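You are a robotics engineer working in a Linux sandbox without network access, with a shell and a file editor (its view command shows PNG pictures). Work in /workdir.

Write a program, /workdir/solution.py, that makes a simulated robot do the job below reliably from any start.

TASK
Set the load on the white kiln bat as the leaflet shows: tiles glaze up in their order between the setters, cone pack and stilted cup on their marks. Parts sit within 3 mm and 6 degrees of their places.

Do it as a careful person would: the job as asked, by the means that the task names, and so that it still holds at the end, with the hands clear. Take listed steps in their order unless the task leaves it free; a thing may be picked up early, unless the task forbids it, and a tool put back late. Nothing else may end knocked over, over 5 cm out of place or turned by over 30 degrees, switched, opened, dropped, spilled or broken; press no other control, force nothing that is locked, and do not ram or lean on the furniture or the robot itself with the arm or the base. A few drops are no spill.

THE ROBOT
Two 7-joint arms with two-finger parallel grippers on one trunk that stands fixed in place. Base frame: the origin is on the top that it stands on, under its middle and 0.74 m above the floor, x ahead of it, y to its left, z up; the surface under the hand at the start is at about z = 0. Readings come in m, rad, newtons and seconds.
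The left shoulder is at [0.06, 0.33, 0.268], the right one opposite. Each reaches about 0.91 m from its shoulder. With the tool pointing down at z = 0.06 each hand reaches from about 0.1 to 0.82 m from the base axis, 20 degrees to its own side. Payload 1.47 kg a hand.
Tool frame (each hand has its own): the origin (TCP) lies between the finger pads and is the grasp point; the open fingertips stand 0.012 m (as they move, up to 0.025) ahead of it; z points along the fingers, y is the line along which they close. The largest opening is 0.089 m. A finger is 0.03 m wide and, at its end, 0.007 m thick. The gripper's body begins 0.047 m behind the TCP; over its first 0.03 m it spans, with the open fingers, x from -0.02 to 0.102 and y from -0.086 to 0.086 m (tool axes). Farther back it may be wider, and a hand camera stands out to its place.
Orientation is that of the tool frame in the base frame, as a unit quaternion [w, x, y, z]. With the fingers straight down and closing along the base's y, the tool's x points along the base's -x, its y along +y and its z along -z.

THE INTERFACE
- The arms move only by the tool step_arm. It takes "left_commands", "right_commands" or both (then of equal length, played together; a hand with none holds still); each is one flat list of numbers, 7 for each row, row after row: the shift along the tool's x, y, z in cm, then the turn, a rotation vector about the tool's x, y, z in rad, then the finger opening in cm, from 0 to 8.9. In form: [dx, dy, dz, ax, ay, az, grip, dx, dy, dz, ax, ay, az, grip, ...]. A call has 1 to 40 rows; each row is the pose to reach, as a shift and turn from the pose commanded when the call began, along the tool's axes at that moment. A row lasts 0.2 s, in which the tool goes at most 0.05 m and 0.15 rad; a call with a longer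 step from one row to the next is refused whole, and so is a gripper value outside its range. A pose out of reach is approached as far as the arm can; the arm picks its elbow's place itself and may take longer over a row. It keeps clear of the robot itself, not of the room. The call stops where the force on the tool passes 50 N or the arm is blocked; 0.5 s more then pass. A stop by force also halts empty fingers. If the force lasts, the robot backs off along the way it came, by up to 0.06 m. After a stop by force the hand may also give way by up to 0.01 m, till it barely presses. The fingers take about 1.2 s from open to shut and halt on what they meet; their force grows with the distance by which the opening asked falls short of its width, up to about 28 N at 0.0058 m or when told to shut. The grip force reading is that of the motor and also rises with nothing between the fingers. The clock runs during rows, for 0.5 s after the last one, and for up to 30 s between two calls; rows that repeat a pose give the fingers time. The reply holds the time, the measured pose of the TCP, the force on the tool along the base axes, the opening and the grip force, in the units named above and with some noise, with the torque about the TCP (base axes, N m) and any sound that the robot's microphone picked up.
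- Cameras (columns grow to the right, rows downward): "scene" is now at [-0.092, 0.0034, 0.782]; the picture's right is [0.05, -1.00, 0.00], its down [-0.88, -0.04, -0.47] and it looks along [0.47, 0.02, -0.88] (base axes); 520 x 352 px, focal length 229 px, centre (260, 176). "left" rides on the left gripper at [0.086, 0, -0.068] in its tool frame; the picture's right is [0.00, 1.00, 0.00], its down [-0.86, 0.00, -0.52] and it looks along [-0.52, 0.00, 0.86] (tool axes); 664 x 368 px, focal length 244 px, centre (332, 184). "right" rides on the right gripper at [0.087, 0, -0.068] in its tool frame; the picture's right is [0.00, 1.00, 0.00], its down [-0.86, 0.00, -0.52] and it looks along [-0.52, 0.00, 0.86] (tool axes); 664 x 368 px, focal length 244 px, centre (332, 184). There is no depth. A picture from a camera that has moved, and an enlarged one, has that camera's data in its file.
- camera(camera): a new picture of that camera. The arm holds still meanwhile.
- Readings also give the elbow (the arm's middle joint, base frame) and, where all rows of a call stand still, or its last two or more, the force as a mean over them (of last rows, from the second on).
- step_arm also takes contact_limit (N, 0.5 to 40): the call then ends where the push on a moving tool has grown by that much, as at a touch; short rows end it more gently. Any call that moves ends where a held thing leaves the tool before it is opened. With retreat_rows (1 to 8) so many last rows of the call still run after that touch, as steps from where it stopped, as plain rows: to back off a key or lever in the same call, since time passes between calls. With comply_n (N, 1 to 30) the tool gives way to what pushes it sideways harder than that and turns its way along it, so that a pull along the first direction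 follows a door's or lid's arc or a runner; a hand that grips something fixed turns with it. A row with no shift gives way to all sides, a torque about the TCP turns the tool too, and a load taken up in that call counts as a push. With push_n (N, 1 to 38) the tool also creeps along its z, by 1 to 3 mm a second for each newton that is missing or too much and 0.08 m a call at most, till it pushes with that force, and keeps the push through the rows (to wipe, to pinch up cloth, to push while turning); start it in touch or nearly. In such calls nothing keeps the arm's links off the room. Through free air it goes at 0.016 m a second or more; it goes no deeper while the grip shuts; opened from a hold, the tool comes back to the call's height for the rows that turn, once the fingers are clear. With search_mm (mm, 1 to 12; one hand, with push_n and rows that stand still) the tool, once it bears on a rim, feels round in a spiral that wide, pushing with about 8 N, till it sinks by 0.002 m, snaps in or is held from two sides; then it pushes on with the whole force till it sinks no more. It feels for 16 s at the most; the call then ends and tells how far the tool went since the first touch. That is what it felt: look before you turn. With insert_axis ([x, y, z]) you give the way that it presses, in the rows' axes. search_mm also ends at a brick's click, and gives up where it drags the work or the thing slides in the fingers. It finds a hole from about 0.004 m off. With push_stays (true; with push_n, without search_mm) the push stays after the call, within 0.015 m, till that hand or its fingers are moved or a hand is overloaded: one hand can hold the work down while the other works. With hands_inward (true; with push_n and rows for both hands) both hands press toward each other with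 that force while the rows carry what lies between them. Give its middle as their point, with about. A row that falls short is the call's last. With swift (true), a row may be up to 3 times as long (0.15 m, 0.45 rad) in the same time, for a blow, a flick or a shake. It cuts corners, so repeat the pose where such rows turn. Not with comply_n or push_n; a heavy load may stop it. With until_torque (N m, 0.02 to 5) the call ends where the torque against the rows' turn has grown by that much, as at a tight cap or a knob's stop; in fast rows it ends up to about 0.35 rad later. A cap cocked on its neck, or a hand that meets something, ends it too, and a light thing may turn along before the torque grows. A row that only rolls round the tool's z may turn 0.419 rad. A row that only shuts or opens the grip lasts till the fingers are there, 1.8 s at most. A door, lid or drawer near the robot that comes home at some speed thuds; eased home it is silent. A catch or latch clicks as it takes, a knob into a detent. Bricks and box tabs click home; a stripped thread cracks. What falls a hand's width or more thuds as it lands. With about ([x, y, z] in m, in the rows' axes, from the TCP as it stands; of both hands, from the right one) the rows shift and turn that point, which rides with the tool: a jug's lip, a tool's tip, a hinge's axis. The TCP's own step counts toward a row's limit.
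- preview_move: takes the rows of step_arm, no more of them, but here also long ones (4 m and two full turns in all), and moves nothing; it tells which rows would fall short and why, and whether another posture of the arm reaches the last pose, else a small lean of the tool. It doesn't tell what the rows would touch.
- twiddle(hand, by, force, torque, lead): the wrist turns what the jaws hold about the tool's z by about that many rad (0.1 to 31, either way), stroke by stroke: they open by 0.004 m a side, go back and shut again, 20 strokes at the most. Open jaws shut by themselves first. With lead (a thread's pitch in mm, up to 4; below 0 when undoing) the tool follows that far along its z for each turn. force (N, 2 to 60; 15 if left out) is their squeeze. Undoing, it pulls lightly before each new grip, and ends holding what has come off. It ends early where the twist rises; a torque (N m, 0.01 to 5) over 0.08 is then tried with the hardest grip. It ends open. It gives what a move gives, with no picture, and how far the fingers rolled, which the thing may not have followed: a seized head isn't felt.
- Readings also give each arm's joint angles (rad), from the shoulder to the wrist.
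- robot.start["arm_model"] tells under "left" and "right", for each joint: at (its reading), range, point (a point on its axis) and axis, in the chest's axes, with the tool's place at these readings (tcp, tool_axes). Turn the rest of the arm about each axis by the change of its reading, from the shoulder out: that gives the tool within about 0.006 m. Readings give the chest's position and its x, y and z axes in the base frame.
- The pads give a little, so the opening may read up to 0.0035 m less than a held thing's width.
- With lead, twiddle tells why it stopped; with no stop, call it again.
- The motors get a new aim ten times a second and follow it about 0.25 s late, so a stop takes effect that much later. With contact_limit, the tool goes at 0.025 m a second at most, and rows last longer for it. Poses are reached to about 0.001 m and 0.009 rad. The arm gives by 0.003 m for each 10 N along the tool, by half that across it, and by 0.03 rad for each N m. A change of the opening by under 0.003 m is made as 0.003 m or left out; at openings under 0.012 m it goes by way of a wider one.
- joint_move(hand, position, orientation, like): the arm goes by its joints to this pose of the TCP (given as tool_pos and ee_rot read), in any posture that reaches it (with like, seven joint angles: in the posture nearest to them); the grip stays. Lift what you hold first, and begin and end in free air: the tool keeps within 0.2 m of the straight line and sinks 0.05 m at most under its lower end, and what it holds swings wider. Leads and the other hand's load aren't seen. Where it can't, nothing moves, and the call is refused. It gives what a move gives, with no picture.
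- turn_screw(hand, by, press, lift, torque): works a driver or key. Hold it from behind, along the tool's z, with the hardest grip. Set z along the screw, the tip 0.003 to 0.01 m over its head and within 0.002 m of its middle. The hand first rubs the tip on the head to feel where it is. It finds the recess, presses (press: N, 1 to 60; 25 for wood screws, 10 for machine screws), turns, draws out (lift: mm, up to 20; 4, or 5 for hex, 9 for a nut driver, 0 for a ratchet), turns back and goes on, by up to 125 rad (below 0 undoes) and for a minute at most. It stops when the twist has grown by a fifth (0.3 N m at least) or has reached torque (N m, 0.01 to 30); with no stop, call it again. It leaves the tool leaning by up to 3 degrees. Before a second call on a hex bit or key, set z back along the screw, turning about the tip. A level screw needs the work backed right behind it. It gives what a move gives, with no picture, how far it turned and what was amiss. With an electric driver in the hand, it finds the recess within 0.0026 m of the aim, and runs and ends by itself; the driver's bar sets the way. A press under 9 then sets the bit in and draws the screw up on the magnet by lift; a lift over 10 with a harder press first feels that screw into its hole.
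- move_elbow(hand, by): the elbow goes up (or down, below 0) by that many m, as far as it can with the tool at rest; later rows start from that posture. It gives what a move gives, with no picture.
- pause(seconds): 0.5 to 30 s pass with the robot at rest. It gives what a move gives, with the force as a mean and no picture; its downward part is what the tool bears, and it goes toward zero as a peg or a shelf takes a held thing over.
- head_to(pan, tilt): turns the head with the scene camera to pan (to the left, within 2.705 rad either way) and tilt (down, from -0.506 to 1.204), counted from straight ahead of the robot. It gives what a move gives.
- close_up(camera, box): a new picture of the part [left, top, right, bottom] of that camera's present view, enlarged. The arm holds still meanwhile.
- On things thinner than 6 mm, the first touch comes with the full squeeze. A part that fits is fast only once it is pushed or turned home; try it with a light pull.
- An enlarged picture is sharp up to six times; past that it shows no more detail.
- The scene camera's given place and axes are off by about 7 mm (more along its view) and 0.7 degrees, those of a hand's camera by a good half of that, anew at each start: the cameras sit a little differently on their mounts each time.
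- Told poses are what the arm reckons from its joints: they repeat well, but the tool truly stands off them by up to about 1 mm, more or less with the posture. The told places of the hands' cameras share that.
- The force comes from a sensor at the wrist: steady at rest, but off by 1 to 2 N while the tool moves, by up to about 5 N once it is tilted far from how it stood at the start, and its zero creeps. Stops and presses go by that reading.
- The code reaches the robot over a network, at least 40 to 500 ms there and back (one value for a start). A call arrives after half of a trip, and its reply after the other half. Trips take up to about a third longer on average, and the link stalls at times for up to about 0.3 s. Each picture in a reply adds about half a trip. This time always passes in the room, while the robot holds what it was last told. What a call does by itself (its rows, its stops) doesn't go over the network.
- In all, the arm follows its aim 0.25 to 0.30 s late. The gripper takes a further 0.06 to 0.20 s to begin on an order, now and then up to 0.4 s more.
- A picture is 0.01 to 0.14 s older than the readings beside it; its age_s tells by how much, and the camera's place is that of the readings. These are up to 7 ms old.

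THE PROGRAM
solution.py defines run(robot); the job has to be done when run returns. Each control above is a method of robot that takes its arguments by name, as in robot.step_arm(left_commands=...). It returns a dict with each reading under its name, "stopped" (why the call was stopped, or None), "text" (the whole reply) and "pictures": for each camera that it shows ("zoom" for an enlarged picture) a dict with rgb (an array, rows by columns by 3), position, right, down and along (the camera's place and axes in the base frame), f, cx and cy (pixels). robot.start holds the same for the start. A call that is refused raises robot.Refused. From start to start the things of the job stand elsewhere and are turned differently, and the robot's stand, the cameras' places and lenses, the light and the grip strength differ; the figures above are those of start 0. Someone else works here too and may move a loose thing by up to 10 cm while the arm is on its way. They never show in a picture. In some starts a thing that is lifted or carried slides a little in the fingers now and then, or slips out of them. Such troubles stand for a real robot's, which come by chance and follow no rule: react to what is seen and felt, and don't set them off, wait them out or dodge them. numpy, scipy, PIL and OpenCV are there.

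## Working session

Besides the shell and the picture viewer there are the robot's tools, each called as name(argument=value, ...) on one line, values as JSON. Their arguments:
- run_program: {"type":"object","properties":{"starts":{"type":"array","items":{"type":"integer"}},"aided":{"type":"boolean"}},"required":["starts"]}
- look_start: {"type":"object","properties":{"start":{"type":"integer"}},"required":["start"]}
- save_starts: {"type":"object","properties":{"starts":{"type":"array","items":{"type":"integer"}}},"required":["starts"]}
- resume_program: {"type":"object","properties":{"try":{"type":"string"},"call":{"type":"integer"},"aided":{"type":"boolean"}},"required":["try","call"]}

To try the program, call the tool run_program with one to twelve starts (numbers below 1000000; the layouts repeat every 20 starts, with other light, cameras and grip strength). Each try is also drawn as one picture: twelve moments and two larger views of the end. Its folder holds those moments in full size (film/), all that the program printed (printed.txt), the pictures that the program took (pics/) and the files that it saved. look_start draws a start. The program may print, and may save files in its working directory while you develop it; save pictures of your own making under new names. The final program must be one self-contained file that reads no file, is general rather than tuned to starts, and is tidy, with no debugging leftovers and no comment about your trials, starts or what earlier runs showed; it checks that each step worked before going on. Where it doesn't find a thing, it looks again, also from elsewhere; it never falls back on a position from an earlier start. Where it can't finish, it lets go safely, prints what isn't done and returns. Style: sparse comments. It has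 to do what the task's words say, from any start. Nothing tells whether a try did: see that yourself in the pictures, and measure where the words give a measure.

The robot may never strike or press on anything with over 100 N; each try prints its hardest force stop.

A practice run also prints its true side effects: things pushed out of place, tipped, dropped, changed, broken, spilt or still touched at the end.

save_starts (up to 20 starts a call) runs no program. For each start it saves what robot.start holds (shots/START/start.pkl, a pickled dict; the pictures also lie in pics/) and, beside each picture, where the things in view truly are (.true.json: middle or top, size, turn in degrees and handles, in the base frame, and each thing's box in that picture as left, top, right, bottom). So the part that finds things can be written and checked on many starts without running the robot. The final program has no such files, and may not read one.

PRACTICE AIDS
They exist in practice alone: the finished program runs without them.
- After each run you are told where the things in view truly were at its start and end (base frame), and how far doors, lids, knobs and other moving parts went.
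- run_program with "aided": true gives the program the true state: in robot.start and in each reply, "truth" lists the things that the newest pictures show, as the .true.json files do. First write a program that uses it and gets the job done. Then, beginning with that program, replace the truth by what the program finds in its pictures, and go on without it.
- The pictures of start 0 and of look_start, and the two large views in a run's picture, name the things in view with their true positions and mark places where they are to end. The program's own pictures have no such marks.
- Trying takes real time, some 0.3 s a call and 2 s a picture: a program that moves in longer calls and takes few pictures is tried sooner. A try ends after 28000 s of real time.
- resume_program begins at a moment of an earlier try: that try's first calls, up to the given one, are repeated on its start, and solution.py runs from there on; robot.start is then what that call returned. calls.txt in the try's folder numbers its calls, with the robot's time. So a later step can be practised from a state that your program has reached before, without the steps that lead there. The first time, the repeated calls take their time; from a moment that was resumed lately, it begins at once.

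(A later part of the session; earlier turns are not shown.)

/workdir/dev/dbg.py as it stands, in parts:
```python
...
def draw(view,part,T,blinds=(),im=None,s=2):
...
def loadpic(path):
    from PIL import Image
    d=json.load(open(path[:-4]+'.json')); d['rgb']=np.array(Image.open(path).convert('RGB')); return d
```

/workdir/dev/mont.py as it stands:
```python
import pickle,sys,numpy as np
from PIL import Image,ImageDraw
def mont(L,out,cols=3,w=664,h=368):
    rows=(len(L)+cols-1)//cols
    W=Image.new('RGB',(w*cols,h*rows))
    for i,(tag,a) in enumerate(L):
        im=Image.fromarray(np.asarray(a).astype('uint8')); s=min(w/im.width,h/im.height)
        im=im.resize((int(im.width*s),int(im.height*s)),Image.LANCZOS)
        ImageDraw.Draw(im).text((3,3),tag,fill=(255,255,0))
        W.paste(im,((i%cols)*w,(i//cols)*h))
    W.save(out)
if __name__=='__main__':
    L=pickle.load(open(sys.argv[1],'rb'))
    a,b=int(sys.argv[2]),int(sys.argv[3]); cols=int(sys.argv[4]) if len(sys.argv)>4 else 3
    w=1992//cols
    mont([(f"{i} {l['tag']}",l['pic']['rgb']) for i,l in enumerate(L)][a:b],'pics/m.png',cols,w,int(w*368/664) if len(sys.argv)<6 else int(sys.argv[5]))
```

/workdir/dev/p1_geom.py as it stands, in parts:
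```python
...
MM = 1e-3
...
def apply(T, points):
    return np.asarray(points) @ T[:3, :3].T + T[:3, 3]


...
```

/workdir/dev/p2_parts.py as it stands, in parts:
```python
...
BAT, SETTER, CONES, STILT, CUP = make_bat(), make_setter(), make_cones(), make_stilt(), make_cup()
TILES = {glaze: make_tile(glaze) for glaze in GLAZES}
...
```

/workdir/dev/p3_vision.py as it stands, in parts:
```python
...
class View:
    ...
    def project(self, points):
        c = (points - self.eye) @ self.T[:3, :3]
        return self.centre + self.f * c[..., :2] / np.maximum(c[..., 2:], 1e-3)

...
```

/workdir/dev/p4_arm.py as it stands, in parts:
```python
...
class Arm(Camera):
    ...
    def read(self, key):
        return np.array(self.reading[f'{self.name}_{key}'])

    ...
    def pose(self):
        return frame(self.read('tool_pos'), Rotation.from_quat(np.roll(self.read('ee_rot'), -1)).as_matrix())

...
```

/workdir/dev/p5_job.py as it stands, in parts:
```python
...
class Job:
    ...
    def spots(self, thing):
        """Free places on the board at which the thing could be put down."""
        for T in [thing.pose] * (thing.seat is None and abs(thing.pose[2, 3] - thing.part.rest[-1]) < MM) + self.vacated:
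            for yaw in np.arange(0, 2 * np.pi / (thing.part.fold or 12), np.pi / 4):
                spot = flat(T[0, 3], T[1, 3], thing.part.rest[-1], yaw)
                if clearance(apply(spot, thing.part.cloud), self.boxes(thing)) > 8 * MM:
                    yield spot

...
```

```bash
    _say(f"{s.name[0]} {len(poses)}r->{_show(poses[-1])} lag{_v(inv(poses[-1])@s.pose)} gap{s.gap*1e3:.1f} F{np.round(s.read('force'),1).tolist()}",o or '',('STOP '+str(why)[:90]) if why else '', np.round(s.read('joint angles'),1).tolist() if len(poses)>14 or why else '')
    return why
Arm.play=_p
def _arg(a):
    if isinstance(a,Thing): return a.part.name+_show(a.pose)
    if isinstance(a,Step): return a.part.name+' step'
    if isinstance(a,Arm): return a.name
    if isinstance(a,Plan): return f"plan({a.arm.name} c{a.cost:.1f} G{_show(a.grasp)} o{np.round(np.array(a.opening)*1e3)} {yaw_of(a.at_pick)/DEG:.0f}->{yaw_of(a.at_goal)/DEG:.0f})"
    if isinstance(a,np.ndarray) and a.shape==(4,4): return _show(a)
    if isinstance(a,View): return f'pic{a.call}'
    if isinstance(a,(list,tuple)): return '['+' '.join(map(_arg,a))+']'
    if isinstance(a,float): return f'{a:.4f}'
    return str(a)
def _trace(name,after=None,enter=True):
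    f=getattr(Job,name)
    def g(s,*a,**k):
        _ST['job']=s
        if enter: _say('>',name,*map(_arg,a))
        pre=dict(grip=getattr(s,'grip',None),n=len(_REC),poses={id(t):t.pose for t in s.things}); t0=time.process_time()
        _ST['depth']+=1
        try: r=f(s,*a,**k)
        except Exception as e:
            _ST['depth']-=1; _say('!',name,repr(e)[:200]); raise
        _ST['depth']-=1
        x=after(s,a,r,pre) if after else ''
        if r is not None or x: _say('<',name,_arg(r) if r is not None else '',x,f'cpu{time.process_time()-t0:.1f}' if time.process_time()-t0>1 else '')
        return r
    setattr(Job,name,g)
def _qs(pre): return 'q'+','.join(f'{r[-1][1]:.2f}' for r in _REC[pre['n']:] if r[0]=='fit')[:60]
def _tr(thing):
    c=[t for t in (_ST['truth'] or []) if thing.part.name.split()[0] in t['name'].replace('tile setter','setter').replace('three point ','') and ('unfired tile' in t['name'])==(thing.part in TILES.values()) and 'load' not in t['name']]
    if not c: return ''
    t=min(c,key=lambda t:norm(np.array(t['centre'])-thing.pose[:3,3])); return f" TRUE{np.round(np.array(t['centre'])*1e3).astype(int).tolist()} y{t.get('yaw')} t{t.get('tilt')}"
_trace('find_bat_and_leaflet',lambda s,a,r,p:_arg(s.bat)+' leaf'+_show(s.leaflet))
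_trace('calibrate',lambda s,a,r,p:_v(a[0].fix)+_arg(s.bat)+_qs(p))
_trace('align_scene',lambda s,a,r,p:_v(s.scene.fix)+_show(s.leaflet),False)
_trace('hunt',lambda s,a,r,p:_arg(s.loose())+' missing '+str([m.name for m in s.missing()]))
_trace('refresh',lambda s,a,r,p:' '.join(f"{_arg(t)}+{apart(t.pose,p['poses'][id(t)])*1e3:.0f}" for t in a[1] if apart(t.pose,p['poses'][id(t)])>.004),False)
_trace('measure',lambda s,a,r,p:_arg(a[1])+_qs(p)+_tr(a[1]),False)
_trace('sight_bat',lambda s,a,r,p:_qs(p),False)
_trace('sight_place',lambda s,a,r,p:_qs(p),False)
_trace('regauge',lambda s,a,r,p:_qs(p)+' free'+_v(inv(a[0].pose@inv(p['grip']))@[r for r in _REC[p['n']:] if r[0]=='fit'][1][-1][0])+' used'+_v(p['grip']@inv(s.grip))+_tr(s.held),False)
_trace('approach'); _trace('detour'); _trace('recover'); _trace('lower',enter=False); _trace('attempt')
_trace('pick',lambda s,a,r,p:_qs(p)+' grip'+_v(a[1].grasp@inv(s.grip)),False)
_trace('inspect',lambda s,a,r,p:'SEAT '+a[1].part.name+_show(a[1].thing.seat)+' err %.1fmm %.1fdeg'%tuple(np.divide(a[1].error(a[1].thing.seat),(MM,DEG))),False)
_run=run
def run(robot):
    t0=time.time()
    try: _run(_Robot(robot))
    except Exception: print(traceback.format_exc()[-1500:])
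    print(f"calls {_ST['call']} sim {_ST['t']:.0f}s real {time.time()-t0:.0f}s")
    pickle.dump(_REC,open('rec.pkl','wb'))
E
cat > build.sh <<'E'
#!/bin/bash
cd /workdir; if [ "$1" = final ]; then cat dev/p[0-9]_*.py > solution.py; else cat dev/p[0-9]_*.py dev/x_log.py > solution.py; fi; python3 -m py_compile solution.py && wc -l solution.py
E
chmod +x build.sh; ./build.sh
cat > dev/t9.py <<'E'
exec(open('/workdir/dev/dbg.py').read())
for s in (18,7,4):
    D=pickle.load(open(f'runs/006_start{s}/log.pkl','rb'))
    for l in D['log']:
        if l['tag'].startswith('scene'):
            r=read_leaflet(View(l['pic'])); print(s,l['tag'],r and (r[0],show(r[1])))
# planner on all layouts
class R: pass
for s in range(20):
    r=R(); r.start=pickle.load(open(f'shots/{s}/start.pkl','rb')); j=Job(r)
    for a in j.arms: a.aim=a.parking(); a.parked=True
    for t in json.load(open(f'shots/{s}/pics/000_scene.true.json'))['things']:
        p,T=truepose(t)
        if p is BAT: j.bat=Thing(p,T)
        elif p: j.things.append(Thing(p,T))
        elif 'leaflet' in t['name']: j.leaflet=flat(*t['centre'][:2],0,(t['yaw']+90)*DEG)@frame((-.0965,0,0))
    j.steps=steps_for(GLAZES); out=[]; t0=time.time()
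    for st in j.steps:
        g=j.bat.pose@st.place; th=min(j.loose(st.part),key=lambda t:apart(t.pose,g)); p=j.plan(th,th.pose,g)
        if not p:
            t2,sp=j.detour(th,g); out.append(f'DETOUR {t2.part.name}{show(sp)}'); t2.pose=sp; p=j.plan(th,th.pose,g)
        out.append(f"{st.part.name[:3]}:{p.arm.name[0]}{p.cost:.0f}"+('L' if tilt_of(p.grasp@POINT_DOWN)>.1 else '')+('n' if min(p.opening)<st.part.width+.01 else '')+f"@{yaw_of(p.at_goal@p.grasp)/DEG:.0f}")
        if st.part not in TILES.values(): j.vacated.append(th.pose)
        th.seat=st.place; th.pose=g; st.done=True; st.thing=th
    print(s,' '.join(out),round(time.time()-t0,1))
E
python3 dev/t9.py
```

```text
1363 solution.py
18 scene all None
18 scene L None
18 scene R None
18 scene leaf (('blue', 'yellow', 'green', 'pink'), '(491.8,235.0,0.0) yaw 2.2 tilt 0.0')
7 scene all (('blue', 'yellow', 'green', 'pink'), '(467.4,-20.4,0.0) yaw -0.7 tilt 0.0')
7 scene L None
7 scene R None
7 scene leaf (('blue', 'yellow', 'green', 'pink'), '(467.2,-20.5,0.0) yaw -0.7 tilt 0.0')
4 scene all (('blue', 'yellow', 'green', 'pink'), '(542.1,-96.0,0.0) yaw 3.4 tilt 0.0')
4 scene L None
4 scene R None
4 scene leaf (('blue', 'yellow', 'green', 'pink'), '(541.9,-96.5,0.0) yaw 3.6 tilt 0.0')
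0 blu:r1@180 set:r2@180 yel:l1@0 set:l2@0 gre:l1@0 set:l1@0 pin:l1@0 con:l1@0 sti:r3@-120 cup:r1@30 1.3
1 blu:r1@180 set:r1@180 yel:r1@180 set:l1@0 gre:l1@0 set:l1@0 pin:l1@0 con:l1@0 sti:r3@-120 cup:r1@30 1.2
2 blu:l1@0 set:l1@0 yel:l1@0 set:l1@0 gre:l1@0 set:r1@180 pin:l1@0 con:l1@0 sti:l3@60 cup:r1@30 1.2
3 blu:r1@180 set:l1@0 yel:r1@180 set:l2@0 gre:l1@0 set:r1@180 pin:l1@0 con:l2@0 sti:r3@-120 cup:r1@30 1.3
4 blu:r1@180 set:l1@0 yel:r1@180 set:l1@0 gre:l1@0 set:l3@0 pin:l1@0 con:l4@0 sti:r3@-120 cup:r1@30 1.3
5 blu:l1@0 set:l1@0 yel:l1@0 set:l1@0 gre:l1@0 set:r1@180 pin:l1@0 con:l1@0 sti:r3@-120 cup:l1@-45 1.3
6 blu:r1@180 set:r2@180 yel:r1@180 set:l1@0 gre:l1@0 set:r1@180 pin:l1@0 con:l2@0 sti:r3@-120 cup:r1@30 1.3
7 blu:r1@180 set:r2@180 yel:r1@180 set:l1@0 gre:l1@0 set:l1@0 pin:l1@0 con:l1@0 sti:r3@-120 cup:r1@30 1.3
8 blu:r1@180 set:l1@0 yel:l1@0 set:l2@0 gre:l1@0 set:r1@180 pin:l1@0 con:l2@0 sti:r3@-120 cup:r1@30 1.1
9 blu:r1@180 set:r2@180 yel:r1@180 set:l1@0 gre:l1@0 set:l1@0 pin:l1@0 con:l1@0 sti:r3@-120 cup:r1@30 1.4
10 blu:r1@180 set:l1@0 yel:r1@180 set:l1@0 gre:l1@0 set:r2@180 pin:r1@180 con:r2@0 sti:r3@60 cup:r1@30 1.3
11 blu:r1@180 set:r1@180 yel:r1@180 set:l1@0 gre:l1@0 set:l1@0 pin:l1@0 con:l1@0 sti:r3@-120 cup:r1@30 1.3
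12 blu:r1@180 set:r1@180 yel:r1@180 set:l1@0 gre:l1@0 set:l2@0 pin:r1@180 con:r2@0 sti:r3@-120 cup:r1@30 1.4
13 blu:l1@0 set:l1@0 yel:l1@0 set:l2@180 gre:l1@0 set:r1@180 pin:l1@0 con:l1@0 sti:r3@-120 cup:r1@30 1.4
14 blu:r1@0 set:r1@0 yel:l1@180 set:l2@180 gre:l1@180 set:l1@180 pin:l1@180 con:r3@0 sti:l3@-120 cup:r1@0 1.3
15 blu:r1@180 set:r2@180 yel:r1@180 set:l1@0 gre:l1@0 set:l1@0 pin:l1@0 con:l1@0 sti:r3@-120 cup:r1@30 1.2
16 blu:r1@180 set:r1@180 yel:r1@180 set:l1@0 gre:l1@0 set:r1@180 pin:l1@0 con:l2@0 sti:r3@-120 cup:r1@30 1.3Traceback (most recent call last):
  File "/workdir/dev/t9.py", line 21, in <module>
    t2,sp=j.detour(th,g); out.append(f'DETOUR {t2.part.name}{show(sp)}'); t2.pose=sp; p=j.plan(th,th.pose,g)
          ~~~~~~~~^^^^^^
  File "<string>", line 1066, in detour
  File "<string>", line 1056, in spots
TypeError: can't multiply sequence by non-int of type 'numpy.bool'
```

```bash
cd /workdir; python3 - <<'E'
s=open('dev/p5_job.py').read()
s=s.replace("""        for T in [thing.pose] * (thing.seat is None and abs(thing.pose[2, 3] - thing.part.rest[-1]) < MM) + self.vacated:
""","""        own = [thing.pose] if abs(thing.pose[2, 3] - thing.part.rest[-1]) < MM else []
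        for T in own + self.vacated:
""")
open('dev/p5_job.py','w').write(s)
E
./build.sh; python3 dev/t9.py | tail -3
```

```text
1364 solution.py
17 blu:r1@180 set:r1@180 yel:r1@180 set:l2@0 gre:l1@0 set:l1@0 pin:l1@0 DETOUR cone pack(229.0,-225.0,12.0) yaw 0.0 tilt 0.0 con:l2@0 sti:r3@-120 cup:r1@30 4.9
18 blu:r1@180 set:r5L@180 yel:r1@180 set:l2@0 gre:l1@0 set:r1@180 pin:r1@180 con:l1@0 sti:r3@-120 cup:l1@-45 1.1
19 blu:r1@180 set:r2@180 yel:r1@180 set:l1@0 gre:l1@0 set:r1@180 pin:l1@0 con:r3@0 sti:r3@-120 cup:r1@30 1.3
```

run_program(starts=[0], aided=true)

```text
start 0: the program ran to its end; ended at 416 s after 194 calls; force stops 0; side effects: none; picture: runs/007_start0/film.png
truly, at the start (base frame, m): test kiln bat middle [0.257, 0.033, 0.022], turned -92.0 degrees; blue unfired tile middle [0.393, -0.091, 0.026], turned -92.0 degrees; tile setter middle [0.248, 0.274, 0.035], turned -88.0 degrees; yellow unfired tile middle [0.395, -0.011, 0.026], turned -92.0 degrees; tile setter middle [0.389, 0.292, 0.035], turned -177.0 degrees; green unfired tile middle [0.4, 0.149, 0.026], turned -92.0 degrees; tile setter middle [0.234, -0.206, 0.035], turned -87.0 degrees; pink unfired tile middle [0.398, 0.069, 0.026], turned -92.0 degrees; witness cone pack middle [0.401, -0.176, 0.041], turned -92.0 degrees; three point stilt middle [0.332, -0.174, 0.02], turned -92.0 degrees; teal unfired cup middle [0.375, -0.26, 0.036], turned -92.0 degrees; kiln load ware board middle [0.309, 0.032, 0.01], turned -92.0 degrees; kiln load leaflet middle [0.581, 0.011, 0.133], turned -89.0 degrees; teal t-shirt middle [0.268, -0.465, 0.035], its own corners (two of the hem, then the upper outer ends) [[0.188, -0.459, 0.002], [0.267, -0.439, 0.001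], [0.286, -0.563, 0.001], [0.208, -0.392, 0.003]], the middle of its top edge [0.361, -0.517, 0.002], 18% lying open
truly, at the end (base frame, m): test kiln bat middle [0.257, 0.033, 0.022], turned -92.0 degrees; blue unfired tile middle [0.258, 0.088, 0.034], turned -92.0 degrees; tile setter middle [0.258, 0.089, 0.045], turned -92.0 degrees; yellow unfired tile middle [0.258, 0.09, 0.07], turned -92.0 degrees; tile setter middle [0.389, 0.292, 0.035], turned -177.0 degrees; green unfired tile middle [0.4, 0.149, 0.026], turned -92.0 degrees; tile setter middle [0.234, -0.206, 0.035], turned -87.0 degrees; pink unfired tile middle [0.398, 0.069, 0.026], turned -92.0 degrees; witness cone pack middle [0.401, -0.176, 0.041], turned -92.0 degrees; three point stilt middle [0.332, -0.174, 0.02], turned -92.0 degrees; teal unfired cup middle [0.375, -0.26, 0.036], turned -92.0 degrees; teal t-shirt middle [0.268, -0.465, 0.035], its own corners (two of the hem, then the upper outer ends) [[0.188, -0.459, 0.002], [0.267, -0.439, 0.001], [0.286, -0.563, 0.001], [0.208, -0.392, 0.003]], the middle of its top edge [0.361, -0.517, 0.002], 18% lying open; blue towel middle [0.327, 0.491, 0.019], its own corners [[0.384, 0.573, 0.001], [0.434, 0.426, 0.002], [0.338, 0.416, 0.029], [0.213, 0.531, 0.001]], 25% lying open; folded teal t-shirt middle [0.105, -0.718, 0.031], turned -89.0 degrees; folded teal t-shirt middle [0.113, -0.713, 0.01], turned -91.0 degrees
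yellow tile: it sits 3.0 mm and 0.2 degrees off
yellow tile: it sits 2.0 mm and 0.2 degrees off
yellow tile: it slipped out of the fingers
yellow tile: it sits 3.0 mm and 0.4 degrees off
yellow tile: it sits 2.0 mm and 0.1 degrees off
yellow tile: it sits 2.5 mm and 0.2 degrees off
yellow tile: it slipped out of the fingers
yellow tile: it sits 3.4 mm and 0.2 degrees off
Stopped: the yellow tile could not be set.
Not done: yellow tile, setter, green tile, setter, pink tile, cone pack, stilt, cup
calls 194 sim 416s real 229s
```

```bash
cd /workdir; head -150 runs/007_start0/log.txt | cut -c1-230; ls runs/007_start0/pics | head -20
```

```text
[  1    6.0] l 26r->(350.7,574.8,320.0 y-51.6 t0.0) lag[-0.4, 0.6, -0.4, -0.1, 0.0, 0.0] gap88.8 F[0.4, 0.3, 0.0]   [0.3, -0.5, -0.8, 2.1, -0.3, 1.4, -1.3]
[  2   11.7] r 24r->(350.7,-574.8,320.0 y51.6 t0.0) lag[0.1, 0.1, 0.1, -0.0, 0.1, 0.1] gap88.8 F[0.1, 0.2, 0.1]   [0.3, -0.5, -0.8, 2.1, -0.3, 1.4, -1.3]
[  2   11.7] > find_bat_and_leaflet
[  5   11.7] < find_bat_and_leaflet [blue yellow green pink] kiln bat(244.7,21.1,28.0 y-91.9 t0.0) leaf(481.6,-3.6,0.0 y0.8 t0.0) 
[  5   11.7] > calibrate left
[  6   20.2]   l 27r->(279.0,28.4,170.0 y-168.0 t0.0) lag[0.7, -0.2, 0.0, -0.1, 0.1, -0.1] gap88.8 F[0.1, 0.3, 0.1]   [1.2, -0.3, -0.2, 2.5, -0.1, 0.9, -1.9]
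[  7   20.2]   < sight_bat (256.4,31.8,27.9 y-91.4 t0.4) q0.26,1.00,0.36 
[  8   27.1]   l 26r->(256.4,31.8,200.0 y-56.6 t20.1) lag[0.1, 0.1, -0.4, 0.0, -0.3, -0.0] gap88.8 F[-0.3, 0.3, -0.1]   [0.8, -0.6, 0.2, 2.8, 0.2, 0.6, -0.1]
[  9   27.1]   < sight_bat (257.3,33.2,28.1 y-91.6 t0.4) q1.00 
[ 10   30.4]   l 9r->(237.9,62.3,150.0 y-56.4 t0.0) lag[0.1, 0.4, -0.2, 0.1, 0.2, 0.1] gap88.8 F[0.2, 0.2, -0.1]   
[ 11   30.4]   < sight_bat (257.7,33.4,27.7 y-91.6 t0.2) q1.00 
[ 12   36.4]   l 23r->(236.4,5.6,160.0 y52.5 t0.0) lag[-0.0, 0.4, -0.2, 0.1, 0.1, 0.1] gap88.8 F[-0.2, 0.3, -0.3]   [0.5, -0.3, 0.6, 2.5, 0.2, 0.9, 1.8]
[ 13   36.4]   < sight_bat (255.7,34.1,28.2 y-91.6 t0.2) q1.00 
[ 13   36.4] < calibrate  [2.2, 0.4, 0.1, 0.0, -0.3, 0.0]kiln bat(256.5,33.0,28.0 y-91.7 t0.0)q0.26,1.00,0.36,1.00,1.00,1.00 
[ 13   36.4] > calibrate right
[ 14   43.8]   l 29r->(350.7,574.8,320.0 y-51.6 t0.0) lag[-0.0, 0.2, 0.1, -0.0, 0.3, -0.1] gap88.8 F[0.1, 0.1, -0.4]   [0.2, -0.5, -0.7, 2.1, -0.3, 1.4, -1.3]
[ 15   50.7]   r 30r->(291.0,27.2,170.0 y170.4 t0.0) lag[-0.0, 0.0, -0.5, 0.1, 0.1, 0.2] gap88.8 F[0.0, -0.2, -0.1]   [1.1, -0.1, -0.1, 2.3, -0.0, 0.9, -2.0]
[ 16   50.7]   < sight_bat (258.4,32.4,22.6 y-91.6 t0.1) q1.00 
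[ 17   57.5]   r 26r->(258.4,32.4,200.0 y61.3 t20.1) lag[-0.4, -0.1, 0.1, -0.1, -0.0, -0.2] gap88.8 F[-0.1, 0.0, 0.3]   [1.0, -0.4, 0.1, 2.6, 0.1, 0.5, -0.1]
[ 18   57.5]   < sight_bat (258.1,32.2,22.4 y-91.7 t0.2) q0.99 
[ 19   60.8]   r 9r->(241.3,1.5,150.0 y61.3 t0.0) lag[0.3, 0.0, -0.6, -0.1, -0.1, -0.0] gap88.8 F[0.0, 0.1, 0.1]   
[ 20   60.8]   < sight_bat (257.2,31.1,22.9 y-91.7 t0.3) q0.98 
[ 21   66.9]   r 23r->(233.5,56.9,160.0 y-47.5 t0.0) lag[-0.4, -0.2, 0.3, -0.2, -0.2, 0.1] gap88.8 F[0.1, 0.0, -0.1]   [0.8, -0.1, 0.3, 2.3, 0.0, 0.9, 2.0]
[ 22   66.9]   < sight_bat (256.4,33.0,22.2 y-91.7 t0.3) q1.00 
[ 22   66.9] < calibrate  [-0.9, 1.4, -5.1, -0.1, 0.1, 0.2]kiln bat(257.3,32.2,28.0 y-91.8 t0.0)q1.00,0.99,0.98,1.00 
[ 22   66.9] < align_scene  [-10.3, -9.6, 10.0, 0.0, -0.0, -0.0](494.2,7.6,0.0 y0.8 t0.0) 
[ 22   66.9] > hunt
[ 23   74.9]   r 32r->(350.7,-574.8,320.0 y51.6 t0.0) lag[-0.2, -0.1, 0.2, -0.0, 0.1, 0.1] gap88.8 F[0.1, 0.0, 0.1]   [0.4, -0.6, -0.8, 2.1, -0.4, 1.4, -1.2]
[ 26   74.9] < hunt  [blue tile(398.1,-94.1,12.0 y-2.1 t0.0) setter(249.7,272.9,18.0 y91.9 t0.0) setter(390.4,290.0,18.0 y2.9 t0.0) setter(234.0,-208.1,18.0 y93.1 t0.0) yellow tile(400.3,-13.1,12.0 y87.8 t0.0) green tile(405.4,148
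[ 26   74.9] > attempt blue tile step
[ 26   74.9]   > approach blue tile(398.1,-94.1,12.0 y-2.1 t0.0) (259.1,87.2,28.0 y-91.8 t0.0)
[ 27   85.7]     r 25r->(398.1,-94.1,96.6 y87.9 t0.0) lag[-0.2, 0.3, 0.4, -0.2, -0.2, 0.0] gap65.9 F[0.1, 0.1, 0.2]   [0.9, 0.0, -0.3, 2.4, 0.0, 0.7, -0.9]
[ 28   85.7]     < refresh  blue tile(393.4,-91.0,20.0 y-1.7 t0.0)+6 yellow tile(395.9,-11.2,20.0 y-1.7 t0.0)+5 
[ 29   85.7]     < measure  blue tile(393.5,-90.8,20.0 y-1.8 t0.0)q0.99,0.99,0.99,0.52,0.48 TRUE[393, -91, 26] y-92.0 t0 
[ 29   85.7]   < approach plan(right c0.0 G(0.0,0.0,24.6 y0.0 t0.0) o[66. 66.] 90->180)  
[ 30   89.0]     r 3r->(393.5,-90.8,96.6 y88.2 t0.0) lag[0.4, 0.6, 0.3, -0.2, 0.0, 0.3] gap65.9 F[0.1, 0.1, 0.1]   
[ 31   92.7]     r 14r->(393.5,-90.8,44.6 y88.2 t0.0) lag[0.2, 0.1, 0.4, -0.1, -0.1, -0.1] gap65.9 F[-0.1, 0.1, 0.2] {'contact_limit': 5}  
[ 32   95.2]     r 2r->(393.5,-90.8,44.6 y88.2 t0.0) lag[0.3, 0.1, 0.2, -0.0, -0.2, -0.1] gap50.0 F[-0.2, 0.1, 0.4]   
[ 34   97.8]     r 6r->(393.5,-90.8,64.6 y88.2 t0.0) lag[-0.3, -0.1, -0.3, -0.1, -0.1, -0.1] gap50.0 F[0.1, 0.2, -0.5]   
[ 34   97.8]   < pick  q0.93 grip[-0.3, -0.4, 0.2, 0.0, -0.2, 0.0] 
[ 35  103.0]   r 21r->(258.7,87.6,87.4 y88.1 t0.2) lag[0.1, 0.0, -0.5, -0.0, 0.0, -0.2] gap50.0 F[-0.1, 0.1, -0.3]   [1.3, 0.2, -0.1, 2.3, 0.0, 0.7, -0.4]
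[ 36  103.0]   < regauge  q0.10,0.95 free[-1.7, -0.3, -6.7, -0.0, 0.9, -0.1] used[-1.7, -0.3, -6.7, -0.0, 0.9, -0.1] TRUE[259, 87, 65] y-92.0 t1 
[ 36  103.0]     < sight_bat (257.2,32.6,28.0 y-91.8 t0.0) q0.97 
[ 36  103.0]   < sight_place (258.9,87.6,28.0 y-91.8 t0.0) q0.97 
[ 37  105.5]   r 5r->(258.3,89.2,94.1 y88.3 t0.7) lag[0.5, 0.5, -0.1, 0.0, -0.1, -0.1] gap50.0 F[-0.1, 0.1, -0.3]   
[ 38  105.5]   < regauge  q0.95,0.96 free[-0.3, 0.2, -0.2, 0.0, 0.4, -0.1] used[-0.0, 0.0, 0.0, -0.0, 0.0, 0.0] TRUE[258, 90, 71] y-92.0 t2 
[ 38  105.5]     < sight_bat (257.1,31.9,28.0 y-91.8 t0.0) q0.84 
[ 38  105.5]   < sight_place (258.8,86.9,28.0 y-91.8 t0.0) q0.84 
[ 39  108.6]     r 8r->(258.3,88.5,71.1 y88.3 t0.7) lag[-0.2, 0.2, -0.4, 0.0, -0.1, -0.0] gap50.0 F[-0.2, 0.1, -0.2] {'contact_limit': 4}  
[ 40  111.3]     r 12r->(258.3,88.5,53.1 y88.3 t0.7) lag[-0.3, 0.4, -4.7, 0.0, -0.1, -0.0] gap50.0 F[-0.2, 0.3, 0.8] {'contact_limit': 3} STOP stopped in row 10 (right hand): the force on the tool changed by as much as was asked; 
[ 40  111.3]   < lower -0.0013  
[ 41  113.0]   r 2r->(258.7,88.2,57.8 y88.3 t0.7) lag[-0.1, 0.0, -0.0, 0.0, -0.1, -0.0] gap65.9 F[0.0, 0.0, 0.3]   
[ 42  115.5]   r 8r->(258.7,88.2,117.8 y88.3 t0.7) lag[0.5, -0.1, -0.1, 0.0, -0.1, -0.0] gap65.9 F[0.0, 0.0, 0.2]   
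[ 43  115.5]     < sight_bat (257.2,32.3,28.0 y-91.8 t0.0) q0.98 
[ 44  115.5]     < measure  blue tile(259.0,88.1,28.0 y88.2 t0.0)q1.00,1.00,0.49,1.00 TRUE[258, 88, 34] y-92.0 t0 
[ 44  115.5]     < refresh  green tile(400.7,148.4,20.0 y-1.9 t0.0)+5 pink tile(398.3,68.3,20.0 y-1.6 t0.0)+5 
[ 44  115.5]   < inspect  SEAT blue tile(-55.8,0.1,-0.0 y-180.0 t0.0) err 0.8mm 0.0deg 
[ 44  115.5] > attempt setter step
[ 44  115.5]   > approach setter(249.7,272.9,18.0 y91.9 t0.0) (258.9,87.3,28.0 y-91.8 t0.0)
[ 45  120.4]     r 12r->(249.7,272.9,119.6 y91.9 t0.0) lag[0.4, -0.5, -0.2, -0.2, -0.0, 0.2] gap65.9 F[-0.1, 0.0, 0.3]   
[ 47  120.4]     < measure  setter(248.8,273.3,18.0 y92.2 t0.0)q1.00,1.00,1.00 TRUE[248, 274, 35] y-88.0 t0 
[ 47  120.4]   < approach plan(right c1.1 G(0.0,0.0,41.6 y0.0 t0.0) o[66. 66.] 0->180)  
[ 48  123.4]     r 3r->(248.8,273.3,119.6 y92.2 t0.0) lag[1.0, -0.8, 0.1, -0.2, 0.1, -0.1] gap65.9 F[0.0, 0.1, 0.3]   
[ 49  127.3]     r 15r->(248.8,273.3,59.6 y92.2 t0.0) lag[0.6, -0.1, 0.4, -0.2, 0.1, -0.1] gap65.9 F[-0.1, -0.1, 0.2] {'contact_limit': 5}  [1.3, 0.7, -0.1, 1.5, 0.1, 0.9, -0.4]
[ 50  129.7]     r 2r->(248.8,273.3,59.6 y92.2 t0.0) lag[0.6, 0.1, -0.1, -0.0, 0.2, -0.1] gap50.0 F[-0.4, 0.0, 0.4]   
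[ 52  132.4]     r 6r->(248.8,273.3,79.6 y92.2 t0.0) lag[0.3, -0.1, 0.3, 0.1, 0.1, -0.1] gap50.0 F[-0.1, -0.1, -1.9]   
[ 52  132.4]   < pick  q0.91 grip[-0.7, -0.5, -0.1, 0.0, 0.2, -0.0] 
[ 53  137.1]   r 18r->(258.4,87.9,104.7 y88.2 t0.2) lag[0.2, 0.0, 0.4, -0.1, -0.1, 0.1] gap50.0 F[0.2, 0.0, -1.7]   [1.2, 0.2, -0.1, 2.2, 0.0, 0.7, -0.4]
[ 54  137.1]   < regauge  q0.98,0.98 free[0.0, 0.3, -0.1, -0.0, -0.1, 0.0] used[0.0, -0.0, 0.0, 0.0, -0.0, 0.0] TRUE[258, 88, 79] y-92.0 t0 
[ 54  137.1]     < sight_bat (257.3,32.9,28.0 y-91.8 t0.0) q1.00 
[ 54  137.1]   < sight_place (259.1,87.9,28.0 y-91.8 t0.0) q1.00 
[ 55  140.2]     r 8r->(258.5,88.5,81.7 y88.2 t0.2) lag[0.1, 0.2, 0.2, -0.1, -0.1, 0.1] gap50.0 F[0.0, -0.1, -1.6] {'contact_limit': 4}  
[ 56  143.0]     r 12r->(258.5,88.5,63.7 y88.2 t0.2) lag[0.5, -0.3, -6.0, 0.0, 0.0, 0.1] gap50.0 F[0.2, -0.4, -1.7] {'contact_limit': 3} STOP stopped in row 10 (right hand): the force on the tool changed by as much as was asked; t
[ 56  143.0]   < lower 0.0000  
[ 57  144.7]   r 2r->(258.3,89.0,69.7 y88.2 t0.2) lag[0.1, 0.1, 0.0, 0.0, 0.0, 0.1] gap65.9 F[0.0, -0.1, 0.1]   
[ 58  147.2]   r 8r->(258.3,89.0,129.7 y88.2 t0.2) lag[0.1, -0.6, -0.5, -0.1, 0.1, 0.1] gap65.9 F[0.1, -0.2, 0.2]   
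[ 59  147.2]     < sight_bat (257.5,31.9,28.0 y-91.8 t0.0) q0.99 
[ 60  147.2]     < measure  setter(259.1,88.6,28.0 y88.1 t0.0)q1.00,1.00,0.36 TRUE[258, 89, 45] y-92.0 t0 
[ 60  147.2]   < inspect  SEAT setter(-56.8,-0.2,0.0 y179.9 t0.0) err 1.8mm 0.1deg 
[ 60  147.2] > attempt yellow tile step
[ 60  147.2]   > approach yellow tile(396.4,-11.5,20.0 y-1.5 t0.0) (259.2,86.9,64.0 y-91.8 t0.0)
[ 61  151.8]     r 11r->(396.4,-11.5,104.6 y88.5 t0.0) lag[-0.7, -0.1, -0.2, 0.0, 0.2, -0.0] gap65.9 F[-0.3, -0.1, 0.4]   
[ 62  151.8]     < refresh  yellow tile(397.4,-17.2,12.0 y88.3 t0.0)+6 
[ 63  151.8]     < measure  yellow tile(396.3,-11.0,20.0 y88.2 t0.0)q0.99,0.51,0.98,0.51,0.48 TRUE[395, -11, 26] y-92.0 t0 
[ 63  151.8]   < approach plan(right c0.0 G(0.0,0.0,24.6 y0.0 t0.0) o[66. 66.] 0->180)  
[ 64  155.1]     r 3r->(396.3,-11.0,104.6 y88.2 t0.0) lag[0.2, -0.0, -0.2, 0.0, 0.2, 0.1] gap65.9 F[-0.2, -0.1, 0.3]   
[ 65  159.2]     r 16r->(396.3,-11.0,44.6 y88.2 t0.0) lag[-0.2, -0.3, 0.2, 0.0, 0.2, 0.1] gap65.9 F[-0.1, -0.1, 0.3] {'contact_limit': 5}  [1.1, 0.3, -0.3, 2.3, 0.2, 0.6, -0.9]
[ 66  161.7]     r 2r->(396.3,-11.0,44.6 y88.2 t0.0) lag[-0.1, -0.2, -0.1, 0.0, 0.2, 0.1] gap50.0 F[-0.1, 0.0, 0.4]   
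[ 68  164.4]     r 6r->(396.3,-11.0,64.6 y88.2 t0.0) lag[-0.6, -0.4, 0.2, 0.0, 0.2, 0.1] gap50.0 F[0.0, -0.2, -0.3]   
[ 68  164.4]   < pick  q0.91 grip[-0.2, -0.6, -0.1, -0.0, 0.2, -0.1] 
[ 69  168.8]   r 17r->(258.6,87.0,123.7 y88.3 t0.2) lag[0.1, -0.4, 0.0, -0.0, 0.0, 0.3] gap50.0 F[0.0, -0.1, 0.0]   [1.3, 0.1, -0.2, 2.2, 0.0, 0.8, -0.4]
[ 70  168.8]   < regauge  q0.51,0.91 free[-1.7, 0.1, -2.3, 0.0, 1.8, -0.1] used[-1.7, 0.1, -2.3, 0.0, 1.8, -0.1] TRUE[258, 87, 105] y-92.0 t0 
[ 70  168.8]   < sight_place (258.8,88.4,64.0 y-91.8 t0.0) q0.99 
[ 71  171.8]     r 8r->(258.3,89.3,103.0 y88.5 t2.0) lag[-0.3, 0.3, 0.4, 0.2, -0.2, 0.1] gap50.0 F[0.0, 0.1, -0.1] {'contact_limit': 4}  
[ 72  174.7]     r 12r->(258.3,89.3,85.0 y88.5 t2.0) lag[0.4, -0.1, -4.3, 0.2, -0.2, 0.1] gap50.0 F[0.0, 0.1, 1.1] {'contact_limit': 3} STOP stopped in row 10 (right hand): the force on the tool changed by as much as was asked; th
[ 72  174.7]   < lower -0.0017  
[ 73  176.4]   r 2r->(258.2,89.5,89.3 y88.5 t2.0) lag[0.0, 0.1, 0.0, 0.2, -0.2, 0.1] gap65.9 F[-0.1, 0.1, 0.5]   
[ 74  178.9]   r 8r->(258.2,89.5,149.3 y88.5 t2.0) lag[-0.6, -0.2, -0.3, 0.1, 0.0, -0.1] gap65.9 F[-0.1, -0.1, 0.3]   
[ 75  178.9]     < sight_bat (257.2,32.0,28.0 y-91.8 t0.0) q1.00 
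[ 76  178.9]     < measure  yellow tile(258.4,90.0,64.0 y88.4 t0.0)q0.86,0.88,0.88 TRUE[258, 90, 70] y-92.0 t0 
[ 76  178.9]   ! inspect Mishap('it sits 3.0 mm and 0.2 degrees off')
[ 76  178.9] ! attempt Mishap('it sits 3.0 mm and 0.2 degrees off')
[ 76  178.9] > recover
[ 77  182.1]   r 2r->(258.2,89.5,149.3 y88.5 t2.0) lag[-0.7, -0.2, -0.1, 0.1, -0.1, -0.1] gap79.9 F[0.0, -0.2, 0.3]   
[ 78  184.7]   r 8r->(258.2,89.5,209.3 y88.5 t2.0) lag[-0.6, -0.1, -0.1, 0.1, 0.0, -0.1] gap79.9 F[-0.1, -0.1, 0.5]   
[ 78  184.7] > attempt yellow tile step
[ 78  184.7]   > approach yellow tile(258.4,90.0,64.0 y88.4 t0.0) (259.0,87.0,64.0 y-91.8 t0.0)
[ 79  187.2]     r 8r->(258.4,90.0,148.6 y88.4 t0.0) lag[-1.1, 0.0, 0.1, 0.1, 0.2, 0.1] gap65.9 F[-0.2, -0.1, 0.7]   
[ 80  187.2]     < refresh  pink tile(405.4,62.6,12.0 y-1.8 t0.0)+9 
[ 81  187.2]     < measure  yellow tile(258.6,89.9,64.0 y88.4 t0.0)q0.85,0.84,0.84 TRUE[258, 90, 70] y-92.0 t0 
[ 81  187.2]   < approach plan(right c0.0 G(0.0,0.0,24.6 y0.0 t0.0) o[66. 66.] 0->180)  
[ 82  190.1]     r 3r->(258.6,89.9,148.6 y88.4 t0.0) lag[-1.0, -0.2, 0.0, 0.1, 0.2, -0.0] gap65.9 F[-0.2, -0.1, 0.7]   
[ 83  194.3]     r 16r->(258.6,89.9,88.6 y88.4 t0.0) lag[-0.4, 0.1, -0.1, 0.1, 0.2, -0.0] gap65.9 F[0.0, -0.2, 0.6] {'contact_limit': 5}  [1.2, 0.2, -0.1, 2.2, 0.0, 0.7, -0.4]
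[ 84  196.7]     r 2r->(258.6,89.9,88.6 y88.4 t0.0) lag[-0.5, 0.1, -0.1, 0.1, 0.2, -0.0] gap50.0 F[0.0, 0.1, 0.8]   
[ 86  199.3]     r 6r->(258.6,89.9,108.6 y88.4 t0.0) lag[-0.8, -0.3, -0.1, 0.1, 0.2, -0.0] gap50.0 F[0.0, 0.2, 0.1]   
[ 86  199.3]   < pick  q0.89 grip[0.8, -0.5, -0.1, -0.1, 0.2, -0.0] 
[ 87  201.2]   r 5r->(258.5,86.2,123.7 y88.2 t0.3) lag[-0.6, 0.1, -0.3, 0.0, -0.0, -0.2] gap50.0 F[-0.1, 0.1, -0.2]   
[ 88  201.2]   < regauge  q0.72,0.91 free[-1.1, -0.4, -1.5, 0.0, 1.3, 0.1] used[-1.1, -0.4, -1.5, 0.0, 1.3, 0.1] TRUE[258, 87, 105] y-92.0 t0 
[ 88  201.2]   < sight_place (259.2,88.3,64.0 y-91.8 t0.0) q0.99 
[ 89  204.3]     r 8r->(258.3,88.0,102.2 y88.1 t1.6) lag[-0.5, 0.1, 0.1, 0.1, -0.1, 0.2] gap50.0 F[0.0, 0.0, 0.0] {'contact_limit': 4}  
[ 90  207.2]     r 13r->(258.3,88.0,84.2 y88.1 t1.6) lag[-0.2, 0.1, -4.9, 0.1, -0.1, 0.2] gap50.0 F[0.0, 0.4, 1.0] {'contact_limit': 3} STOP stopped in row 10 (right hand): the force on the tool changed by as much as was asked; th
[ 90  207.2]   < lower -0.0011  
[ 91  208.9]   r 2r->(258.4,87.6,89.1 y88.1 t1.6) lag[0.0, 0.0, 0.0, 0.1, -0.1, 0.2] gap65.9 F[-0.1, 0.1, 0.5]   
[ 92  211.7]   r 9r->(258.4,87.6,149.1 y88.1 t1.6) lag[-0.2, -0.2, -0.2, 0.1, 0.0, 0.2] gap65.9 F[-0.1, 0.1, 0.4]   
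[ 93  211.7]     < sight_bat (257.2,32.1,28.0 y-91.8 t0.0) q1.00 
[ 94  211.7]     < measure  yellow tile(258.7,89.1,64.0 y88.0 t0.0)q0.99,1.00,1.00 TRUE[258, 89, 70] y-92.0 t0 
[ 94  211.7]   ! inspect Mishap('it sits 2.0 mm and 0.2 degrees off')
[ 94  211.7] ! attempt Mishap('it sits 2.0 mm and 0.2 degrees off')
[ 94  211.7] > recover
[ 95  214.8]   r 2r->(258.4,87.6,149.1 y88.1 t1.6) lag[-0.3, -0.3, -0.0, 0.1, -0.1, 0.2] gap79.9 F[-0.1, 0.1, 0.5]   
[ 96  217.5]   r 9r->(258.4,87.6,209.1 y88.1 t1.6) lag[-0.2, -0.3, 0.1, 0.1, -0.1, 0.2] gap79.9 F[-0.1, -0.1, 0.5]   
[ 96  217.5] > attempt yellow tile step
[ 96  217.5]   > approach yellow tile(258.7,89.1,64.0 y88.0 t0.0) (259.0,87.0,64.0 y-91.8 t0.0)
[ 97  220.0]     r 8r->(258.7,89.1,148.6 y88.0 t0.0) lag[0.2, -0.3, -0.2, 0.2, 0.2, 0.1] gap65.9 F[0.0, 0.1, 0.7]   
[ 98  220.0]     < refresh  pink tile(398.5,68.6,20.0 y-1.7 t0.0)+9 
[ 99  220.0]     < measure  yellow tile(258.7,89.1,64.0 y88.0 t0.0)q1.00,1.00,1.00 TRUE[258, 89, 70] y-92.0 t0 
[ 99  220.0]   < approach plan(right c0.0 G(0.0,0.0,24.6 y0.0 t0.0) o[66. 66.] 0->180)  
[100  223.0]     r 3r->(258.7,89.1,148.6 y88.0 t0.0) lag[0.1, -0.2, -0.3, 0.2, 0.2, 0.1] gap65.9 F[0.0, 0.2, 0.7]   
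[101  226.9]     r 15r->(258.7,89.1,88.6 y88.0 t0.0) lag[-0.2, -0.3, 0.5, 0.2, 0.1, 0.1] gap65.9 F[-0.3, 0.1, 0.4] {'contact_limit': 5}  [1.2, 0.2, -0.0, 2.2, 0.0, 0.7, -0.4]
[102  229.3]     r 2r->(258.7,89.1,88.6 y88.0 t0.0) lag[-0.1, -0.3, 0.1, 0.2, 0.2, 0.1] gap50.0 F[-0.2, 0.1, 0.7]   
[104  231.9]     r 6r->(258.7,89.1,108.6 y88.0 t0.0) lag[-0.1, -0.2, -0.6, 0.2, 0.2, 0.1] gap41.4 F[-0.2, 0.0, 0.4]  STOP stopped in row 6 (right hand): the held thing left the tool; the commanded pose is now the [1.2, 0.1, -0.0, 
[104  231.9]   ! pick Mishap('it slipped out of the fingers')
[104  231.9] ! attempt Mishap('it slipped out of the fingers')
[104  231.9] > recover
[105  233.6]   r 2r->(258.5,89.0,109.2 y88.0 t0.0) lag[0.0, 0.0, 0.0, 0.2, 0.2, 0.1] gap55.5 F[-0.2, 0.0, 0.4]   
[106  236.1]   r 8r->(258.5,89.0,169.2 y88.0 t0.0) lag[-0.5, 0.3, 0.1, 0.2, 0.2, 0.1] gap55.5 F[-0.3, 0.1, 0.4]   
[106  236.1] > hunt (259.0,89.3,84.7 y88.0 t0.0)
[107  241.4]   r 22r->(232.3,102.9,170.0 y-27.0 t0.0) lag[0.1, -0.0, 0.2, 0.3, -0.2, 0.1] gap55.5 F[-0.3, 0.2, 0.4]   [1.2, 0.1, 0.0, 2.2, 0.0, 0.9, 1.7]
[108  241.4] < hunt  [setter(390.6,291.8,18.0 y3.2 t0.0) setter(233.7,-206.3,18.0 y93.3 t0.0) green tile(400.9,148.6,20.0 y-1.8 t0.0) pink tile(398.5,68.6,20.0 y-1.7 t0.0) cone pack(401.1,-176.9,12.0 y-91.7 t0.0) stilt(328.1,-176.
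[108  241.4] > attempt yellow tile step
000_left.json
000_left.png
000_right.json
000_right.png
000_scene.json
000_scene.png
005_scene.json
005_scene.png
006_zoom.json
006_zoom.png
007_zoom.json
007_zoom.png
010_left.json
010_left.png
013_zoom.json
013_zoom.png
015_zoom.json
015_zoom.png
018_zoom.json
018_zoom.png
```

View /workdir/runs/007_start0/film.png

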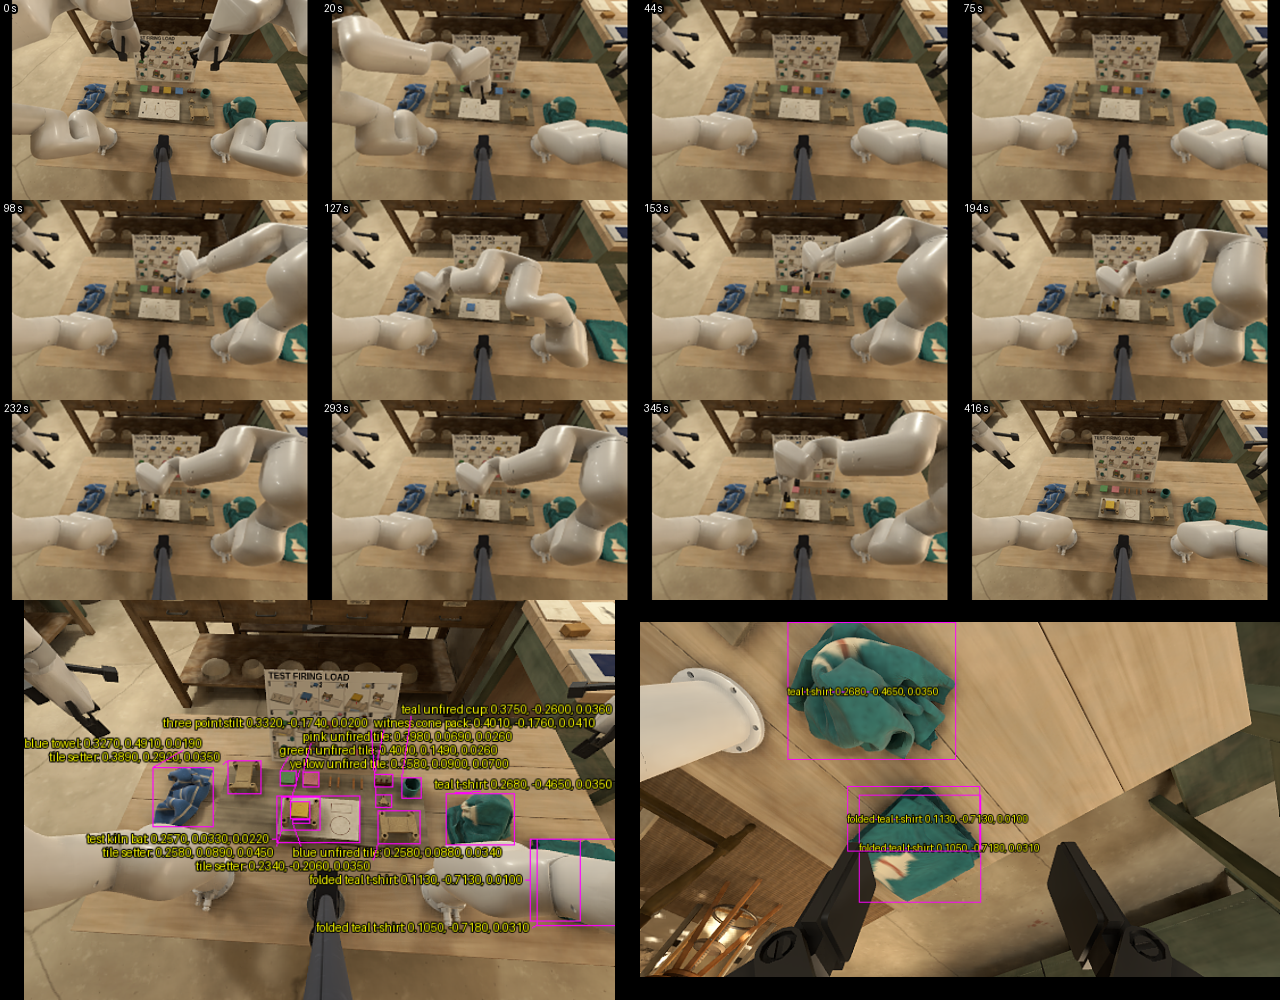

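```bash
cd /workdir; cat >> dev/dbg.py <<'E'
ALL={p.name:p for p in [BAT,SETTER,CONES,STILT,CUP,*TILES.values()]}
class Run:
    def __init__(s,d):
        s.d=d=glob.glob(f'/workdir/runs/{d}*')[0]; s.rec=pickle.load(open(d+'/rec.pkl','rb'))
        s.files=sorted(f for f in glob.glob(d+'/pics/*.png') if not os.path.basename(f).startswith('000'))
        calls=[l for l in open(d+'/calls.txt') if l.strip()]
        s.piccalls=[i+1 for i,l in enumerate([l for l in calls if l.strip()[0].isdigit()]) if 'camera' in l or 'close_up' in l]
        s.fits=[r for r in s.rec if r[0]=='fit']
    def pic(s,call): return loadpic(s.files[s.piccalls.index(call)])
    def view(s,r):
        v=View(s.pic(r[1])); v.T=r[3]; v.blinds=r[4]; return v
    def at(s,call,name=None): return [r for r in s.fits if r[1]==call and (name is None or name in r[2])]
    def truth(s,call): return [r for r in s.rec if r[0]=='truth' and r[1]<=call][-1][2]
def crop(im,view,part,T,s=2,pad=20):
    uv=view.project(apply(T,part.corners))*s; lo=np.maximum(uv.min(0).astype(int)-pad,0); hi=uv.max(0).astype(int)+pad
    return im[lo[1]:hi[1],lo[0]:hi[0]]
E
head -12 runs/007_start0/calls.txt | cut -c1-150; cat > dev/t10.py <<'E'
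exec(open('/workdir/dev/dbg.py').read())
R=Run('007'); L=[]
for c,n,k in ((33,'tile',0),(36,'tile',1),(70,'tile',0),(70,'tile',1),(36,'bat',0),(38,'bat',0),(54,'bat',0),(59,'bat',0),(54,'setter',0)):
    r=R.at(c,n)[k]; v=R.view(r); p=ALL[r[2]]; s=4 if n=='tile' and c!=33 else 2
    L.append((f'{c} {n} {k}',crop(draw(v,p,r[-1][0],s=s),v,p,r[-1][0],s)))
mont(L,'pics/m.png',3,664,440)
E
python3 dev/t10.py
```

```text
1 6.0 s step_arm
2 11.7 s step_arm
3 12.0 s camera
4 13.1 s close_up
5 13.7 s close_up
6 20.2 s step_arm
7 20.6 s camera
8 27.1 s step_arm
9 27.4 s close_up
10 30.4 s step_arm
11 30.6 s close_up
12 36.4 s step_arm
```

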